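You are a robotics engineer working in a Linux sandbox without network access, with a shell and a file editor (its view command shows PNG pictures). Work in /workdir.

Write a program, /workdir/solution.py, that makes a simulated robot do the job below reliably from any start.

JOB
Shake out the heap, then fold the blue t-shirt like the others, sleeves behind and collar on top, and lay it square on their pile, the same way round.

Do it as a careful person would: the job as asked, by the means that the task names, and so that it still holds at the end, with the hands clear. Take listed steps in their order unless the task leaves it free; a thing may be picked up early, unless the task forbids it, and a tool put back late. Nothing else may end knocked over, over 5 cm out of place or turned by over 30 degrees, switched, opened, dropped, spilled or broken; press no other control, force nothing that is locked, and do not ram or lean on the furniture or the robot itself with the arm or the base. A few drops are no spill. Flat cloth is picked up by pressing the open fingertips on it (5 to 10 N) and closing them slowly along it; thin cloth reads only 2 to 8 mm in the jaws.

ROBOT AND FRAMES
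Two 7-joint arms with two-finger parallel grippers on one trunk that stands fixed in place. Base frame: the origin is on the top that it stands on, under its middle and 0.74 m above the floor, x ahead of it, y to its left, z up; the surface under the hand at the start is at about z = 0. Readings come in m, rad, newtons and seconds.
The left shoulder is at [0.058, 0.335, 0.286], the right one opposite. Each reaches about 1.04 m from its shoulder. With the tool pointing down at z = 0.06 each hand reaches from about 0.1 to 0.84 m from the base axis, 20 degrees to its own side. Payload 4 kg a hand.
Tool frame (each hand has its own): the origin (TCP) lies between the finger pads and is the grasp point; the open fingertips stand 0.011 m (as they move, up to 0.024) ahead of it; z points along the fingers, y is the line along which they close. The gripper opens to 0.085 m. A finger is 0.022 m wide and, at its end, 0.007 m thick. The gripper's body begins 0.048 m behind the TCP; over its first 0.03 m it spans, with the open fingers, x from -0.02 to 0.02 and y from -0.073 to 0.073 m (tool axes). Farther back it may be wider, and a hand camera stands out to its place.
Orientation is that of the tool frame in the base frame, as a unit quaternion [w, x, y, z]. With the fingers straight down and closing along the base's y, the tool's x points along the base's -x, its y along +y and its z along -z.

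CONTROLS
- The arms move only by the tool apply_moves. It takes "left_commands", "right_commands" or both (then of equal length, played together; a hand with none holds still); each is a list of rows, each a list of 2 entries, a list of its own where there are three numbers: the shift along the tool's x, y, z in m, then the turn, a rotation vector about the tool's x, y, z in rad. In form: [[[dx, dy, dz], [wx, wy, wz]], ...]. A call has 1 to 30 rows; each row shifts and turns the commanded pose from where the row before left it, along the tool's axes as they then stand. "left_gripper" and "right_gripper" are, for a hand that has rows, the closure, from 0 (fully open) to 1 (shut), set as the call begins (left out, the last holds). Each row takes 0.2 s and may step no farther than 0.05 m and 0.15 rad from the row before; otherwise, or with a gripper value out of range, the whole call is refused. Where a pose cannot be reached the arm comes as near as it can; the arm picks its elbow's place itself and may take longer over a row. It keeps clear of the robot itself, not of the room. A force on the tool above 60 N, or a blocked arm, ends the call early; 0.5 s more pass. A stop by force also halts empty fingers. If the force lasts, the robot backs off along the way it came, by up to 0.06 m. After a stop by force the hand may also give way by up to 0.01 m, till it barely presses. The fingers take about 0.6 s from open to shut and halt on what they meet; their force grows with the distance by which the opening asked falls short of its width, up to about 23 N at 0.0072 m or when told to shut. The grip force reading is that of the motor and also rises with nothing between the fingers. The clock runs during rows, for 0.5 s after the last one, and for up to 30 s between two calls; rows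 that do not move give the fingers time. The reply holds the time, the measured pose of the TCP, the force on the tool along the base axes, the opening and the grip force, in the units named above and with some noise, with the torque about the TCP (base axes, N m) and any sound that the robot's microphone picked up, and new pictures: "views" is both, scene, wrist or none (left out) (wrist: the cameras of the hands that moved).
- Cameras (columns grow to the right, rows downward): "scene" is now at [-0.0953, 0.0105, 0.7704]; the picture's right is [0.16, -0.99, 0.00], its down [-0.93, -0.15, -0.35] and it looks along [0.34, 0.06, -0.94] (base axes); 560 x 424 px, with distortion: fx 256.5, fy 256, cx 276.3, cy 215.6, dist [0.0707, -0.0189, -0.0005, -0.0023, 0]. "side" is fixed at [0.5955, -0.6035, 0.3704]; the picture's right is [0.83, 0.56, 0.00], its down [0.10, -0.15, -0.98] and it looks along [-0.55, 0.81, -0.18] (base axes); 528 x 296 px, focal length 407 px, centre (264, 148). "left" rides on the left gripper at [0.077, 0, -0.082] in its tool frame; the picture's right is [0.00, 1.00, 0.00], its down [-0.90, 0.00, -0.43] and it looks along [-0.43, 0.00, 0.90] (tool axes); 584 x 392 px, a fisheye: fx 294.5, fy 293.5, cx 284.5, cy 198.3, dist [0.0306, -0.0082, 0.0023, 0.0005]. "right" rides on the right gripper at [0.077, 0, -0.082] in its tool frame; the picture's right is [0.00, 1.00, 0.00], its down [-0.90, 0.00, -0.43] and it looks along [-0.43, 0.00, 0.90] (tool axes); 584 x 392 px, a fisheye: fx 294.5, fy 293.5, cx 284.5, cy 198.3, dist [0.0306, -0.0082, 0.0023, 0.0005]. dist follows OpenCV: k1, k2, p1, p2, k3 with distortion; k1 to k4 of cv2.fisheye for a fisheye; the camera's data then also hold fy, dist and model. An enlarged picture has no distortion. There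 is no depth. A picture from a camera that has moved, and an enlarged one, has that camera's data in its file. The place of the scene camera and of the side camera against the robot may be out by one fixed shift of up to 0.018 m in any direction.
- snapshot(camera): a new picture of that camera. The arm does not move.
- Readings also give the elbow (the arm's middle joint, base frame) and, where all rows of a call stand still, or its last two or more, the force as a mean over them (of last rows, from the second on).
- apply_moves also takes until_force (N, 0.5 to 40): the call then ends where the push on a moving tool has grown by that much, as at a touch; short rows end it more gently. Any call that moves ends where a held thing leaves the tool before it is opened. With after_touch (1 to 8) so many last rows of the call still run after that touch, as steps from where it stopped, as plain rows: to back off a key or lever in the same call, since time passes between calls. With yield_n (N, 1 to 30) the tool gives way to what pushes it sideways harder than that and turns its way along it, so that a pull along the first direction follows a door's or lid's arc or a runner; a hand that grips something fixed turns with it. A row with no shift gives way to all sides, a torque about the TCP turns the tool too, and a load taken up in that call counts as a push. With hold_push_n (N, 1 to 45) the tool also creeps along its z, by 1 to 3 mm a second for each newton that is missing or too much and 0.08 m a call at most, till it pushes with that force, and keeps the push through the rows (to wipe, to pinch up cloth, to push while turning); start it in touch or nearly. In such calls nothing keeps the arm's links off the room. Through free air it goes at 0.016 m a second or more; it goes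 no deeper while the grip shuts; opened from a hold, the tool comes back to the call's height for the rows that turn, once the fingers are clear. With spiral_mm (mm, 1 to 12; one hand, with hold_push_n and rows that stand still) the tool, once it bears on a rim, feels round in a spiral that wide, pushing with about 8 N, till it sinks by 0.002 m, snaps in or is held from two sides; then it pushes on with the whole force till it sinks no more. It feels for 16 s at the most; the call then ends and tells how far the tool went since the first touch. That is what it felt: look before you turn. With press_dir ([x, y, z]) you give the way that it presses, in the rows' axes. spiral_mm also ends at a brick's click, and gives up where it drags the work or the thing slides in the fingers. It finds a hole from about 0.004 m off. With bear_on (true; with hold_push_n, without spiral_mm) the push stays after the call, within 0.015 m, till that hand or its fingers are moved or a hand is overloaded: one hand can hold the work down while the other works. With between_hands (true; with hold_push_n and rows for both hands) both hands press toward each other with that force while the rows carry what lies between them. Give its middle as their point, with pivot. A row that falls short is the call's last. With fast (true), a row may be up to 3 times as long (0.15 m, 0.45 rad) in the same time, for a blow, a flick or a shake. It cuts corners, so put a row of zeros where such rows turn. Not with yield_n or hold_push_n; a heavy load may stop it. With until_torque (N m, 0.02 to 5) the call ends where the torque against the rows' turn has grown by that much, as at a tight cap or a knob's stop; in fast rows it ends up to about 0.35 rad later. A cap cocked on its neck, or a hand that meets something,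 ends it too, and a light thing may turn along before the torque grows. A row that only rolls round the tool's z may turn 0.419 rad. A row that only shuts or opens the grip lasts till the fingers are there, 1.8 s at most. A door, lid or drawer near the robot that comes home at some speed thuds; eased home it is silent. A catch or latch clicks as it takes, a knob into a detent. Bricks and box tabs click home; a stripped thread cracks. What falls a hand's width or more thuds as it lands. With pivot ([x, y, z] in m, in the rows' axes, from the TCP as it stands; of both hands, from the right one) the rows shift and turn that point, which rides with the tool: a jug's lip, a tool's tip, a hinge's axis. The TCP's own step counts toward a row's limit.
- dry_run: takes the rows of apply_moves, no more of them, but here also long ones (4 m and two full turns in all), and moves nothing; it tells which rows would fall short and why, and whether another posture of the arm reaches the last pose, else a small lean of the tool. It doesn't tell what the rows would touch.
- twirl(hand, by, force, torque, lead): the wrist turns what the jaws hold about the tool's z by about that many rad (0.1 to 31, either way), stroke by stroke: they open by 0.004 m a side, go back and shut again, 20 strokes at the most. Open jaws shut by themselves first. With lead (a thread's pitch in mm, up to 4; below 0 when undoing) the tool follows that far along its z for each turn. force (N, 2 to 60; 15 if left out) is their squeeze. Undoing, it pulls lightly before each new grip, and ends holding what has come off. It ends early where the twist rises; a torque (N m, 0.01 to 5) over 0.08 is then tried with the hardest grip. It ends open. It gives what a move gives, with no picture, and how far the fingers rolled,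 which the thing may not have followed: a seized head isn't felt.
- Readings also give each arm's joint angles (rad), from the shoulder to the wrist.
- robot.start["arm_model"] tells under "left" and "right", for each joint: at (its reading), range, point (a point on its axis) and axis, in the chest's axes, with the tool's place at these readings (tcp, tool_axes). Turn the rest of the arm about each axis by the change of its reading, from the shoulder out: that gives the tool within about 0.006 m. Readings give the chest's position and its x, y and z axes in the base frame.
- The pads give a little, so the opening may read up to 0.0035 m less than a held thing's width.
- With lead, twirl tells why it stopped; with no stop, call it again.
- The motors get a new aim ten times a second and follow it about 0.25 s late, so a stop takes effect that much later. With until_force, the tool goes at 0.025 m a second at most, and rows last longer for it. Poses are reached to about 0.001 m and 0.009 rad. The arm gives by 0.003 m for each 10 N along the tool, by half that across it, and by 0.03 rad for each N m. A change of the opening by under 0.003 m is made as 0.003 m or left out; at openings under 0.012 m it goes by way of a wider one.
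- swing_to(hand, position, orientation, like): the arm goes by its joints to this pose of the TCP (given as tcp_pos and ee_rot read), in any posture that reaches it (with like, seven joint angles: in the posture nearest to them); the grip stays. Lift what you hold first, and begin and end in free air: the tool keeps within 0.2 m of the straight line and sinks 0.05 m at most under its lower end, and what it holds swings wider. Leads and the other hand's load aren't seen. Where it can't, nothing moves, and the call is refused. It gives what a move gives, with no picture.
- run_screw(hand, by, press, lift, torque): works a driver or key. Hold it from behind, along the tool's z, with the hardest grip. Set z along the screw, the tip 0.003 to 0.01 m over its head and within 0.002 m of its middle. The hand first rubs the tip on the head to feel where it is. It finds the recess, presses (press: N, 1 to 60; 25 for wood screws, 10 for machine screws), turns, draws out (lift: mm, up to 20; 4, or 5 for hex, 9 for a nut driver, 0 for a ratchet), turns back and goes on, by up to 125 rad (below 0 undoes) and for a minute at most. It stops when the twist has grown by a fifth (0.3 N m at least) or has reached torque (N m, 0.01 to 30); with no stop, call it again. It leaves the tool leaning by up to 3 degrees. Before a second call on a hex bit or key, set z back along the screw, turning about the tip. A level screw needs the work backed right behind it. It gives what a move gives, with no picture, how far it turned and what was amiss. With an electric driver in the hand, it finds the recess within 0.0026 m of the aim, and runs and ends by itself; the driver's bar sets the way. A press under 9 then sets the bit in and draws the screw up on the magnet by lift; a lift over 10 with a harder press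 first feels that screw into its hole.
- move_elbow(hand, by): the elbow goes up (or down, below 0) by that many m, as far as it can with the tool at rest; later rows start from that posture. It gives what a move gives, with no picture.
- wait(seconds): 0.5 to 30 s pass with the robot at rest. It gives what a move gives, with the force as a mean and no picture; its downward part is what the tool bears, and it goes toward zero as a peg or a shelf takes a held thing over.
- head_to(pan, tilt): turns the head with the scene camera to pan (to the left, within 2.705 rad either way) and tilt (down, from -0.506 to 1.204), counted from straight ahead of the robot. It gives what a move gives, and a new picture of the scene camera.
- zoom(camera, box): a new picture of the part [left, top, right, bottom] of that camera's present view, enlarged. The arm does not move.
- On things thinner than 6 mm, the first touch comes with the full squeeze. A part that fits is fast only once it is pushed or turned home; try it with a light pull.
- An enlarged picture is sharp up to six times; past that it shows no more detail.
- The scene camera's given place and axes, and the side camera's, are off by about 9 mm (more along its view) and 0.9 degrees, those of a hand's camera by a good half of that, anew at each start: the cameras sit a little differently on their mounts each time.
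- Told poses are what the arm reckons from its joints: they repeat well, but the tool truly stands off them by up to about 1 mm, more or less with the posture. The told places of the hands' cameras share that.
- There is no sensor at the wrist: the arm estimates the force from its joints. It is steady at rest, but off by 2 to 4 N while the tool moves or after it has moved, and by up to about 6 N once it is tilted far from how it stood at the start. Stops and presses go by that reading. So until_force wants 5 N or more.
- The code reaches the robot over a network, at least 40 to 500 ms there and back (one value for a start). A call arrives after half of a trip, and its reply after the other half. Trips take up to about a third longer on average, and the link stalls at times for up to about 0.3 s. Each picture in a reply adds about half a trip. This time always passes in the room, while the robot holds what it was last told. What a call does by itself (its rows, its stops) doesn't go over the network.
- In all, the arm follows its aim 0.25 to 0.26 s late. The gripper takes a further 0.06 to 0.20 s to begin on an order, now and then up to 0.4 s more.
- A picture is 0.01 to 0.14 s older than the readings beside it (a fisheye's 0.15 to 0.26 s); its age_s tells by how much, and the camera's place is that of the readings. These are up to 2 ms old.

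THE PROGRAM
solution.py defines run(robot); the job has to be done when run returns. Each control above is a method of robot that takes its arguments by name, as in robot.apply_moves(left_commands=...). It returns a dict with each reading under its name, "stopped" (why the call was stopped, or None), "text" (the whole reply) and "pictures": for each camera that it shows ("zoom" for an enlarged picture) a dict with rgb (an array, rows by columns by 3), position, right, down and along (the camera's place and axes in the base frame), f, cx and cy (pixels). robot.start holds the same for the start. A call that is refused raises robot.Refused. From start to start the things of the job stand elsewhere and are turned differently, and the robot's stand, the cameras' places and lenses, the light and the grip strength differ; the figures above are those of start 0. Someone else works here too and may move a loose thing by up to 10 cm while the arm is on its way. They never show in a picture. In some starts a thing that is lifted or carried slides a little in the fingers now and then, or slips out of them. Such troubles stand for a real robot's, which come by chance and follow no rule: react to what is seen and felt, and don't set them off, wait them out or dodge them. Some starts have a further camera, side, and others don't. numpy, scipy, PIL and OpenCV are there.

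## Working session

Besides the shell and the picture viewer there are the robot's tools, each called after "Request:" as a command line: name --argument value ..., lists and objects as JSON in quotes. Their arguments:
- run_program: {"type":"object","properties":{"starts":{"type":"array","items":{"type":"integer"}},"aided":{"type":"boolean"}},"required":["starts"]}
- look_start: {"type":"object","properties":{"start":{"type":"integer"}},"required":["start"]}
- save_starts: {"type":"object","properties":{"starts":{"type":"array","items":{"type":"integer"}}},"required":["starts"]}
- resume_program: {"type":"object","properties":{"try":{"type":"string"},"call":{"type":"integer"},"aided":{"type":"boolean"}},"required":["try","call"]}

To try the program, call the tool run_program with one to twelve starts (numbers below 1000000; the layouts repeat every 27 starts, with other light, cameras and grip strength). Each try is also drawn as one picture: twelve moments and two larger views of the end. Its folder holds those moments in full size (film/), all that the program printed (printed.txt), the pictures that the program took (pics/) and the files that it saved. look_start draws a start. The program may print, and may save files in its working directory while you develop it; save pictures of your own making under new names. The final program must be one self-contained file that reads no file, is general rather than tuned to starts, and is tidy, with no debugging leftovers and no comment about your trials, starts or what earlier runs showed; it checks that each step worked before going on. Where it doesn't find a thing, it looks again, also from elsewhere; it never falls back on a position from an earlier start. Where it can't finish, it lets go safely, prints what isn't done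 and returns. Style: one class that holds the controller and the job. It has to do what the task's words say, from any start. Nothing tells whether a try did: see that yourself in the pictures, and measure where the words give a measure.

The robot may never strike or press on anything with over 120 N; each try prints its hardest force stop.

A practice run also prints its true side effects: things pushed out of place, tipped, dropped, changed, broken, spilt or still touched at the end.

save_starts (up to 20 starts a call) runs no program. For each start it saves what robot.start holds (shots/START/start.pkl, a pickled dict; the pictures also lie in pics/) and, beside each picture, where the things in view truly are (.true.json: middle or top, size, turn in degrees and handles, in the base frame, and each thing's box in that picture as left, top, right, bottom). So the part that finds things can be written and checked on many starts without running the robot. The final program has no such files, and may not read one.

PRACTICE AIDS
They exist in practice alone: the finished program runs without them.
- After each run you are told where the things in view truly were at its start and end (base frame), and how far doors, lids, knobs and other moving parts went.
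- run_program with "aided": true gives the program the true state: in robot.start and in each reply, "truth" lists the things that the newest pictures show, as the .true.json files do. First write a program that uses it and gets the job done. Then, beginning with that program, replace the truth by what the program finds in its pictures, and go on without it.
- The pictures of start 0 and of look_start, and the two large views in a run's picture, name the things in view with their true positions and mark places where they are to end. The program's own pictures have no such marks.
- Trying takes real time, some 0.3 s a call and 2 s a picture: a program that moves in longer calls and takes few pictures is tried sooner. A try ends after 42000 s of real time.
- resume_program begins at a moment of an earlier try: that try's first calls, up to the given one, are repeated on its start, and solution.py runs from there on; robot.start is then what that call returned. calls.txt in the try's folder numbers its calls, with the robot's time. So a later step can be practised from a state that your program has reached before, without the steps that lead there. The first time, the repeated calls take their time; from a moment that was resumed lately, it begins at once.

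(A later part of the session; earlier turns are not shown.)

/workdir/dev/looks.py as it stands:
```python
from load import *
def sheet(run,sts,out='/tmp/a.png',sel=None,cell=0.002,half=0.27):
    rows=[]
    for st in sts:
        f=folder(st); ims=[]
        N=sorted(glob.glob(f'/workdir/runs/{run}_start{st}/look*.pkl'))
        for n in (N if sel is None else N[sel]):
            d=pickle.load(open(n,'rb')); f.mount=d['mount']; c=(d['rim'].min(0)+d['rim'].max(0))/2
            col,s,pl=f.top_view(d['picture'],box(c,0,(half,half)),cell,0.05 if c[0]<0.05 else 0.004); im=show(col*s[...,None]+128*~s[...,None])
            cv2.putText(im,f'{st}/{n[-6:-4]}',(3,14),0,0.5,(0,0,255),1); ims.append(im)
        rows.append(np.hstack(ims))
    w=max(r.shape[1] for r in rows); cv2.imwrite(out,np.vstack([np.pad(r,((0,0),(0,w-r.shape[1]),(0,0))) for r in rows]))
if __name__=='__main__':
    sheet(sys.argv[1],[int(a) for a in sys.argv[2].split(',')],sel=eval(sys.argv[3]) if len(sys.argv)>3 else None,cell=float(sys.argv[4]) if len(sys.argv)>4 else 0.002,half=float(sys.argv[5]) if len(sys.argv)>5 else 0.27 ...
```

```bash
cd /workdir/dev; export OMP_NUM_THREADS=1; python3 looks.py 023 252 "slice(1,7)" 0.0022 0.29; python3 - <<'E'
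import cv2,numpy as np
a=cv2.imread('/tmp/a.png'); w=a.shape[1]//2; cv2.imwrite('/tmp/a.png',cv2.resize(np.vstack([a[:,:w],a[:,w:2*w]]),None,fx=1.5,fy=1.5))
E
awk '/^11[0-9] |^12[0-4] /{p=1} /^125 /{p=0} p' /workdir/runs/023_start252/log.txt | cut -c1-200 | head -60; awk '/^15[3-9] |^16[0-9] /{p=1} /^170 /{p=0} p' /workdir/runs/023_start252/log.txt | cut -c1-200 | head -70
```

```text
110 zoom[] enlarged<look<look clock None real 2/3907 
  LOOK 4 share 0.75 emblem [ 0.32317724 -0.0316757 ] {'name': 'blue t-shirt', 'centre': [0.364, -0.058, 0.006], 'corners': [[0.582, -0.187, 0.003], [0.421, 0.15, 0.012], [0.177, 0.042, 0.017], [0.39, 
  FRONT 0.0034 namespace(centre=array([ 0.45985905, -0.25491435]), angle=np.float64(2.127535251478256), half=array([0., 0.]), height=0.0, short=np.float64(-0.015905061976539438), spread=(-1,), filled=
  FLANKS [[0.087, 0.086, 0.085, 0.085, 0.085, 0.084, 0.084, 0.083, 0.083, 0.083, 0.082, 0.083, 0.084, 0.09, 0.093, 0.088, 0.087], [0.147, 0.148, 0.148, 0.147, 0.148, 0.149, 0.15, 0.151, 0.151, 0.153, 
  HEM 0.0113 namespace(centre=array([0.46841803, 0.02885903]), angle=np.float64(-2.6864071892830124), half=array([0., 0.]), height=0.0)
  STEP tuck
  PLAN cost 11 strain 0.6 handicap 0 tuck of 6 1.3s clear {'smooth': 8}
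  DENSE tuck 0.221 3 11
111 swing_to[] swing<set_out<pinch clock 239.2 real 10/3918 
     l tip [0.3301, 0.5402, 0.2301] yaw/lean [3.41, -0.02, -0.13] F [0.8, -1.5, 1.3] gap 0.0201 0.1 [-0.0, 0.1, 0.6, 2.0, 0.1, 1.0, 0.3]
112 swing_to[] swing<set_out<pinch clock 241.0 real 4/3923 
     r tip [0.3301, -0.5399, 0.2297] yaw/lean [1.22, 0.04, 0.05] F [0.3, -2.9, 0.9] gap 0.0198 0.0 [-0.2, 0.1, 0.4, 1.9, -0.0, 1.1, -1.3]
113 apply_moves[10] follow<follow<set_out clock 244.4 real 8/3931 
     l tip [0.3321, 0.1261, 0.1509] yaw/lean [2.15, -0.05, 0.03] F [0.2, -1.3, 0.5] gap 0.0361 0.1 [0.5, 0.2, -0.1, 2.1, 0.1, 0.8, 0.3]
     r tip [0.5331, -0.193, 0.1499] yaw/lean [2.13, -0.08, -0.05] F [-0.7, -1.5, -0.2] gap 0.0357 0.0 [0.3, 0.5, 0.0, 1.7, -0.1, 0.9, -1.2]
114 apply_moves[3] follow<follow<pinch clock 245.5 real 4/3935 
     l tip [0.3316, 0.1258, 0.0397] yaw/lean [2.14, 0.03, -0.05] F [-0.6, -1.5, 2.1] gap 0.0361 0.0 [0.6, 0.5, -0.1, 2.1, 0.1, 0.5, 0.2]
     r tip [0.5358, -0.1939, 0.0399] yaw/lean [2.14, 0.01, -0.01] F [0.0, -0.1, 1.2] gap 0.0357 0.1 [0.3, 0.7, 0.0, 1.7, -0.1, 0.8, -1.2]
115 apply_moves[2] follow<follow<pinch clock 247.3 real 45/3980 
     l tip [0.3321, 0.1244, 0.0067] yaw/lean [2.14, 0.04, -0.05] F [0.5, 0.3, 1.8] gap 0.0361 0.0 [0.6, 0.6, -0.1, 2.1, 0.1, 0.5, 0.2]
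     r tip [0.5352, -0.1919, 0.007] yaw/lean [2.14, 0.0, -0.01] F [0.6, -2.0, 0.8] gap 0.0357 0.0 [0.3, 0.8, 0.0, 1.7, -0.1, 0.7, -1.2]
     T ([[0.438, -0.288, 0.002], [0.575, -0.191, 0.01], [0.43, 0.091, 0.001], [0.212, -0.018, 0.002]], [0.237, 0.103, 0.002], 0.71, 0.023)
116 apply_moves[3] pinch<tuck<attempt clock 248.5 real 53/4033 
     l tip [0.3322, 0.1256, 0.003] yaw/lean [2.14, 0.04, -0.05] F [0.5, -0.9, 2.9] gap 0.0361 0.0 [0.6, 0.6, -0.1, 2.1, 0.1, 0.4, 0.2]
     r tip [0.5351, -0.192, 0.0023] yaw/lean [2.14, 0.0, -0.02] F [-0.4, -2.2, 4.2] gap 0.0357 0.1 [0.3, 0.8, 0.0, 1.7, -0.1, 0.7, -1.2]
     T ([[0.438, -0.288, 0.002], [0.574, -0.191, 0.009], [0.43, 0.091, 0.001], [0.212, -0.018, 0.002]], [0.237, 0.103, 0.002], 0.71, 0.023)
117 apply_moves[3] pinch<tuck<attempt clock 249.7 real 59/4092 
     l tip [0.3322, 0.1252, 0.0021] yaw/lean [2.14, 0.04, -0.05] F [0.9, -1.0, 5.7] gap 0.0361 0.7 [0.6, 0.6, -0.1, 2.1, 0.1, 0.4, 0.2]
     r tip [0.5351, -0.1921, 0.002] yaw/lean [2.14, 0.0, -0.01] F [-0.6, -2.1, 6.8] gap 0.0361 0.4 [0.3, 0.8, 0.0, 1.7, -0.1, 0.7, -1.2]
118 apply_moves[4] pinch<tuck<attempt clock 251.0 real 67/4160 
     l tip [0.3174, 0.115, 0.0031] yaw/lean [2.14, 0.03, -0.05] F [0.6, 0.6, 7.3] gap 0.0034 6.9 [0.7, 0.6, -0.1, 2.2, 0.1, 0.4, 0.2]
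     r tip [0.5217, -0.2006, 0.0029] yaw/lean [2.14, 0.0, -0.02] F [1.1, 0.3, 6.8] gap 0.0076 2.5 [0.3, 0.8, 0.0, 1.7, -0.1, 0.6, -1.2]
     T ([[0.438, -0.288, 0.002], [0.547, -0.209, 0.009], [0.426, 0.086, 0.001], [0.212, -0.018, 0.002]], [0.237, 0.103, 0.002], 0.66, 0.027)
119 apply_moves[9] follow<follow<tuck clock 252.4 real 69/4229 STOP stopped in row 5 (right hand): the held thing left the tool; the commanded pose is now the measured one
     l tip [0.267, 0.0869, 0.08] yaw/lean [2.13, 0.07, 0.04] F [-0.5, 0.2, 0.6] gap 0.0034 6.6 [0.6, 0.4, -0.2, 2.2, 0.0, 0.6, 0.2]
     r tip [0.4698, -0.236, 0.0781] yaw/lean [2.13, 0.06, 0.02] F [0.8, -0.4, -0.3] gap 0.0 9.4 [0.3, 0.6, 0.1, 1.8, -0.0, 0.8, -1.2]
     T ([[0.438, -0.284, 0.002], [0.546, -0.18, 0.012], [0.372, 0.081, 0.001], [0.212, -0.018, 0.001]], [0.236, 0.102, 0.002], 0.53, 0.089)
120 apply_moves[4] follow<follow<tuck clock 253.9 real 75/4304 
     l tip [0.1955, 0.0409, 0.1054] yaw/lean [2.09, 0.18, 0.11] F [1.5, 0.2, 0.4] gap 0.0034 6.8 [0.6, 0.4, -0.3, 2.2, -0.2, 0.7, 0.2]
     r tip [0.4002, -0.2812, 0.1052] yaw/lean [2.13, 0.21, 0.09] F [0.0, -2.9, -0.5] gap 0.0 9.4 [0.3, 0.5, 0.1, 1.9, 0.0, 1.0, -1.2]
     T ([[0.441, -0.275, 0.002], [0.54, -0.105, 0.014], [0.279, 0.063, 0.001], [0.212, -0.018, 0.001]], [0.198, 0.076, 0.027], 0.44, 0.114)
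121 apply_moves[8] follow<follow<tuck clock 256.2 real 207/4511 
     l tip [0.3154, 0.1177, 0.0113] yaw/lean [2.18, 0.38, 0.19] F [-1.3, -2.2, 2.3] gap 0.0034 7.2 [0.1, 0.8, -0.3, 2.0, -0.2, 0.7, 0.7]
     r tip [0.5209, -0.2056, 0.0108] yaw/lean [2.14, 0.32, 0.21] F [-0.5, -2.7, 0.7] gap 0.0 9.9 [0.4, 1.0, 0.1, 1.2, -0.0, 1.3, -1.3]
     T ([[0.441, -0.275, 0.002], [0.54, -0.106, 0.014], [0.311, 0.068, 0.001], [0.212, -0.018, 0.001]], [0.236, 0.101, 0.002], 0.49, 0.041)
122 apply_moves[5] follow<follow<let_go clock 258.5 real 178/4689 
     l tip [0.3403, 0.1339, 0.0259] yaw/lean [2.17, 0.37, 0.19] F [0.2, -1.1, 0.9] gap 0.0198 0.0 [0.1, 0.7, -0.3, 1.9, -0.1, 0.8, 0.7]
     r tip [0.5456, -0.1881, 0.0261] yaw/lean [2.13, 0.28, 0.2] F [0.2, -3.6, 0.3] gap 0.0201 0.1 [0.4, 1.0, 0.1, 1.2, -0.0, 1.3, -1.3]
     T ([[0.441, -0.275, 0.002], [0.54, -0.106, 0.014], [0.311, 0.068, 0.001], [0.212, -0.018, 0.001]], [0.235, 0.101, 0.002], 0.49, 0.042)
123 apply_moves[13] follow<follow<withdraw clock 262.5 real 20/4709 
     l tip [0.3287, 0.5393, 0.2273] yaw/lean [3.33, -0.0, -0.05] F [-1.0, -0.1, 2.4] gap 0.0198 0.1 [-0.5, 0.1, 0.2, 1.9, 0.0, 1.1, 0.4]
     r tip [0.3293, -0.5405, 0.2291] yaw/lean [1.2, 0.13, 0.03] F [-1.0, 0.2, 0.5] gap 0.0201 0.1 [-0.2, 0.2, 0.5, 1.8, -0.0, 1.2, -1.3]
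124 snapshot[] picture<turn_head<look clock None real 2/4712 
153 apply_moves[3] follow<follow<pinch clock 339.1 real 12/8422 
     l tip [0.1252, -0.0381, 0.0402] yaw/lean [-0.24, 0.22, -0.05] F [-1.4, -0.5, 0.5] gap 0.0399 0.0 [1.0, 0.7, -0.4, 2.0, 0.0, 0.7, 2.1]
     r tip [0.3974, -0.103, 0.0398] yaw/lean [2.9, 0.04, -0.02] F [0.8, -1.6, -1.0] gap 0.0403 0.2 [0.5, 0.6, -0.1, 1.9, 0.1, 0.6, -0.9]
154 apply_moves[3] follow<follow<pinch clock 340.4 real 29/8451 
     l tip [0.1242, -0.0378, 0.0064] yaw/lean [-0.22, 0.44, -0.1] F [0.3, -1.3, 4.0] gap 0.0399 0.1 [0.8, 0.9, -0.5, 1.8, -0.0, 0.8, 2.2]
     r tip [0.398, -0.1046, 0.0059] yaw/lean [2.9, 0.06, -0.02] F [1.4, -1.9, 0.9] gap 0.0403 0.0 [0.5, 0.7, -0.1, 1.9, 0.1, 0.6, -0.9]
     T ([[0.411, -0.089, 0.006], [0.438, -0.323, 0.015], [0.267, -0.112, 0.012], [0.119, -0.023, 0.001]], [0.016, -0.166, 0.022], 0.61, 0.04)
155 apply_moves[3] pinch<hang_up<shake_roughly clock 341.5 real 70/8521 
     l tip [0.1239, -0.0383, 0.006] yaw/lean [-0.22, 0.43, -0.1] F [1.1, -0.4, 7.2] gap 0.0399 0.1 [0.8, 0.9, -0.5, 1.8, -0.0, 0.8, 2.2]
     r tip [0.3978, -0.1048, 0.002] yaw/lean [2.9, 0.06, -0.02] F [0.6, -0.4, 1.9] gap 0.0403 0.0 [0.5, 0.7, -0.1, 1.9, 0.1, 0.6, -0.9]
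     T ([[0.411, -0.089, 0.003], [0.438, -0.323, 0.015], [0.267, -0.112, 0.012], [0.119, -0.023, 0.001]], [0.016, -0.166, 0.022], 0.61, 0.04)
156 apply_moves[3] pinch<hang_up<shake_roughly clock 342.7 real 64/8585 
     l tip [0.1239, -0.0382, 0.006] yaw/lean [-0.22, 0.43, -0.1] F [1.1, -0.4, 7.2] gap 0.0399 0.3 [0.8, 0.9, -0.5, 1.8, -0.0, 0.8, 2.2]
     r tip [0.398, -0.1044, 0.0004] yaw/lean [2.9, 0.06, -0.01] F [0.2, -1.4, 6.3] gap 0.0407 0.2 [0.5, 0.7, -0.1, 1.9, 0.1, 0.5, -0.9]
     T ([[0.411, -0.088, 0.002], [0.438, -0.323, 0.015], [0.267, -0.112, 0.012], [0.119, -0.023, 0.001]], [0.016, -0.166, 0.022], 0.61, 0.04)
157 apply_moves[4] pinch<hang_up<shake_roughly clock 344.1 real 88/8672 
     l tip [0.1263, -0.0398, 0.0072] yaw/lean [-0.23, 0.44, -0.1] F [-0.6, -2.2, 9.3] gap 0.0042 7.3 [0.8, 0.9, -0.5, 1.8, -0.0, 0.8, 2.2]
     r tip [0.3949, -0.1036, 0.0023] yaw/lean [2.91, 0.06, -0.01] F [-2.2, -4.0, 8.3] gap 0.0046 4.1 [0.5, 0.7, -0.1, 1.9, 0.1, 0.6, -0.9]
     T ([[0.403, -0.105, 0.003], [0.44, -0.308, 0.014], [0.266, -0.104, 0.012], [0.119, -0.032, 0.003]], [0.02, -0.159, 0.022], 0.6, 0.039)
158 apply_moves[8] follow<follow<hang_up clock 347.0 real 193/8865 
     l tip [0.1965, -0.0054, 0.234] yaw/lean [-0.64, 0.0, -0.02] F [-0.3, -0.4, -0.5] gap 0.0034 7.2 [0.8, 0.2, -0.5, 1.8, 0.1, 1.2, 2.5]
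     r tip [0.3747, -0.143, 0.2323] yaw/lean [2.47, 0.04, -0.04] F [-0.9, -1.4, -0.2] gap 0.0042 4.3 [0.5, 0.2, -0.0, 1.8, -0.0, 1.2, -1.2]
     T ([[0.381, -0.148, 0.233], [0.437, -0.183, 0.02], [0.275, -0.147, 0.013], [0.196, 0.004, 0.227]], [0.137, 0.021, 0.018], 0.27, 0.256)
159 apply_moves[8] follow<follow<hang_up clock 349.3 real 117/8982 
     l tip [0.3351, 0.0588, 0.4677] yaw/lean [-0.71, -0.39, 0.08] F [0.9, -0.1, 2.2] gap 0.0034 7.3 [0.6, -0.0, -0.4, 1.4, 0.3, 1.5, 2.9]
     r tip [0.3357, -0.2205, 0.4658] yaw/lean [1.8, -0.15, -0.22] F [0.7, -1.0, -1.7] gap 0.0042 3.6 [0.3, -0.2, 0.1, 1.5, -0.2, 1.7, -1.6]
     T ([[0.338, -0.229, 0.466], [0.372, -0.289, 0.227], [0.327, -0.045, 0.023], [0.338, 0.068, 0.46]], [0.394, 0.075, 0.238], 0.14, 0.493)
  MISS 0.005 drift 0.19 {'left': [0.7, -0.0, -0.2, 1.4, 0.3, 1.5, 2.9], 'right': [0.3, -0.2, 0.1, 1.4, -0.2, 1.7, -1.6]}
160 apply_moves[6] hang_up<shake_roughly<shake_by_shoulders clock 352.2 real 110/9092 STOP stopped in row 6 (right hand): the force on the tool changed by as much as was asked; the commanded pose now 
     l tip [0.3344, 0.1045, 0.4669] yaw/lean [-0.71, -0.39, 0.08] F [0.5, -1.9, -0.3] gap 0.0034 7.6 [0.5, -0.1, -0.3, 1.5, 0.2, 1.5, 3.1]
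     r tip [0.3365, -0.2667, 0.4648] yaw/lean [1.8, -0.14, -0.22] F [-0.3, -1.3, -1.8] gap 0.0 16.5 [0.3, -0.2, 0.2, 1.5, -0.2, 1.7, -1.4]
     T ([[0.312, 0.017, 0.175], [0.337, 0.258, 0.022], [0.396, 0.227, 0.034], [0.338, 0.114, 0.46]], [0.361, 0.195, 0.253], 0.15, 0.489)
161 apply_moves[6] hang_up<shake_roughly<shake_by_shoulders clock 357.8 real 144/9236 
     l tip [0.3354, 0.095, 0.4671] yaw/lean [-0.71, -0.39, 0.08] F [-0.1, -1.9, 1.4] gap 0.0034 7.4 [2.3, -0.3, 0.9, 1.5, 0.6, 1.6, 2.6]
     r tip [0.3362, -0.2576, 0.4656] yaw/lean [1.8, -0.14, -0.22] F [0.1, 0.8, 0.2] gap 0.0 17.2 [0.3, -0.2, 0.2, 1.5, -0.2, 1.7, -1.4]
     T ([[0.249, 0.088, 0.16], [0.221, 0.083, 0.004], [0.331, 0.038, 0.008], [0.338, 0.104, 0.46]], [0.357, 0.137, 0.235], 0.13, 0.49)
162 wait[] hang_up<shake_roughly<shake_by_shoulders clock 358.9 real 21/9257 
     T ([[0.269, 0.109, 0.157], [0.294, 0.086, 0.002], [0.364, 0.035, 0.009], [0.338, 0.104, 0.46]], [0.353, 0.147, 0.239], 0.11, 0.49)
163 snapshot[] picture<front_shows<shake_roughly clock None real 3/9260 
     T ([[0.27, 0.107, 0.156], [0.294, 0.086, 0.002], [0.365, 0.033, 0.009], [0.338, 0.104, 0.46]], [0.354, 0.147, 0.238], 0.11, 0.49)
164 zoom[] enlarged<picture<front_shows clock None real 4/9264 
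     T ([[0.274, 0.102, 0.155], [0.294, 0.086, 0.002], [0.371, 0.032, 0.01], [0.338, 0.104, 0.46]], [0.359, 0.145, 0.238], 0.11, 0.49)
  PRINT (None, None)
  PLAN cost 30 strain 2.3 handicap 16 lay_out of 5 2.7s clear {'llean': '9@6', 'smooth': 13}
  DENSE lay_out 0.105 7 10
165 apply_moves[8] follow<follow<lay_out clock 364.8 real 128/9395 
     l tip [0.4133, 0.1739, 0.3902] yaw/lean [-0.19, -0.27, 0.13] F [0.5, -0.8, 0.1] gap 0.0034 7.2 [2.1, -0.4, 1.1, 1.7, 0.5, 1.4, 2.4]
     r tip [0.5618, -0.1462, 0.3915] yaw/lean [2.27, -0.12, -0.05] F [-0.4, -0.4, -1.2] gap 0.0 17.2 [0.4, 0.4, 0.1, 0.9, -0.0, 1.6, -1.2]
     T ([[0.356, 0.166, 0.08], [0.292, 0.09, 0.003], [0.386, 0.047, 0.006], [0.411, 0.18, 0.381]], [0.429, 0.214, 0.156], 0.16, 0.414)
166 apply_moves[8] follow<follow<lay_out clock 367.8 real 82/9477 
     l tip [0.3754, 0.1389, 0.227] yaw/lean [0.09, -0.5, -0.02] F [0.3, -0.1, 0.3] gap 0.0034 7.4 [1.8, -0.0, 0.9, 2.3, 0.7, 0.7, 1.6]
     r tip [0.5896, -0.141, 0.2278] yaw/lean [2.49, -0.12, -0.09] F [-1.0, -0.8, 0.3] gap 0.0 17.0 [0.3, 0.5, 0.0, 1.3, -0.1, 1.1, -0.9]
     T ([[0.406, 0.207, 0.017], [0.297, 0.101, 0.005], [0.39, 0.048, 0.006], [0.373, 0.144, 0.217]], [0.44, 0.221, 0.016], 0.21, 0.251)
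167 apply_moves[8] follow<follow<lay_out clock 370.1 real 72/9549 
     l tip [0.1646, -0.0241, 0.012] yaw/lean [-0.08, 0.12, -0.26] F [-0.2, -1.2, 1.9] gap 0.0034 7.0 [1.4, 0.8, 0.2, 1.8, -0.2, 0.9, 2.2]
     r tip [0.3779, -0.3026, 0.0125] yaw/lean [2.45, -0.03, -0.08] F [0.0, -0.2, -0.8] gap 0.0 16.6 [-0.1, 0.5, -0.1, 2.3, -0.1, 0.3, -0.6]
     T ([[0.34, 0.166, 0.01], [0.243, 0.058, 0.002], [0.344, 0.01, 0.006], [0.161, -0.015, 0.009]], [0.327, 0.148, 0.036], 0.26, 0.052)
168 apply_moves[5] follow<follow<let_go clock 372.8 real 49/9598 
     l tip [0.141, -0.0439, 0.0261] yaw/lean [-0.07, 0.06, -0.19] F [0.8, -0.3, 3.1] gap 0.0198 0.0 [1.5, 0.7, 0.2, 1.8, -0.2, 0.8, 2.1]
     r tip [0.355, -0.3232, 0.0257] yaw/lean [2.44, -0.03, -0.06] F [-0.2, -0.3, -0.1] gap 0.0201 0.1 [-0.1, 0.5, -0.1, 2.4, -0.1, 0.3, -0.5]
     T ([[0.34, 0.167, 0.01], [0.243, 0.058, 0.002], [0.344, 0.011, 0.006], [0.157, -0.015, 0.016]], [0.329, 0.149, 0.036], 0.27, 0.052)
169 apply_moves[21] follow<follow<withdraw clock 378.3 real 14/9612 
     l tip [0.3336, 0.5389, 0.2294] yaw/lean [1.77, 0.23, -0.22] F [0.8, -1.5, 2.9] gap 0.0198 0.1 [0.4, 0.3, 1.1, 1.9, 0.0, 1.2, 2.0]
     r tip [0.3295, -0.5404, 0.2292] yaw/lean [1.83, -0.08, 0.06] F [-0.4, 1.0, -1.0] gap 0.0201 0.0 [-0.4, 0.1, 0.3, 2.0, -0.0, 1.0, -0.6]
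```

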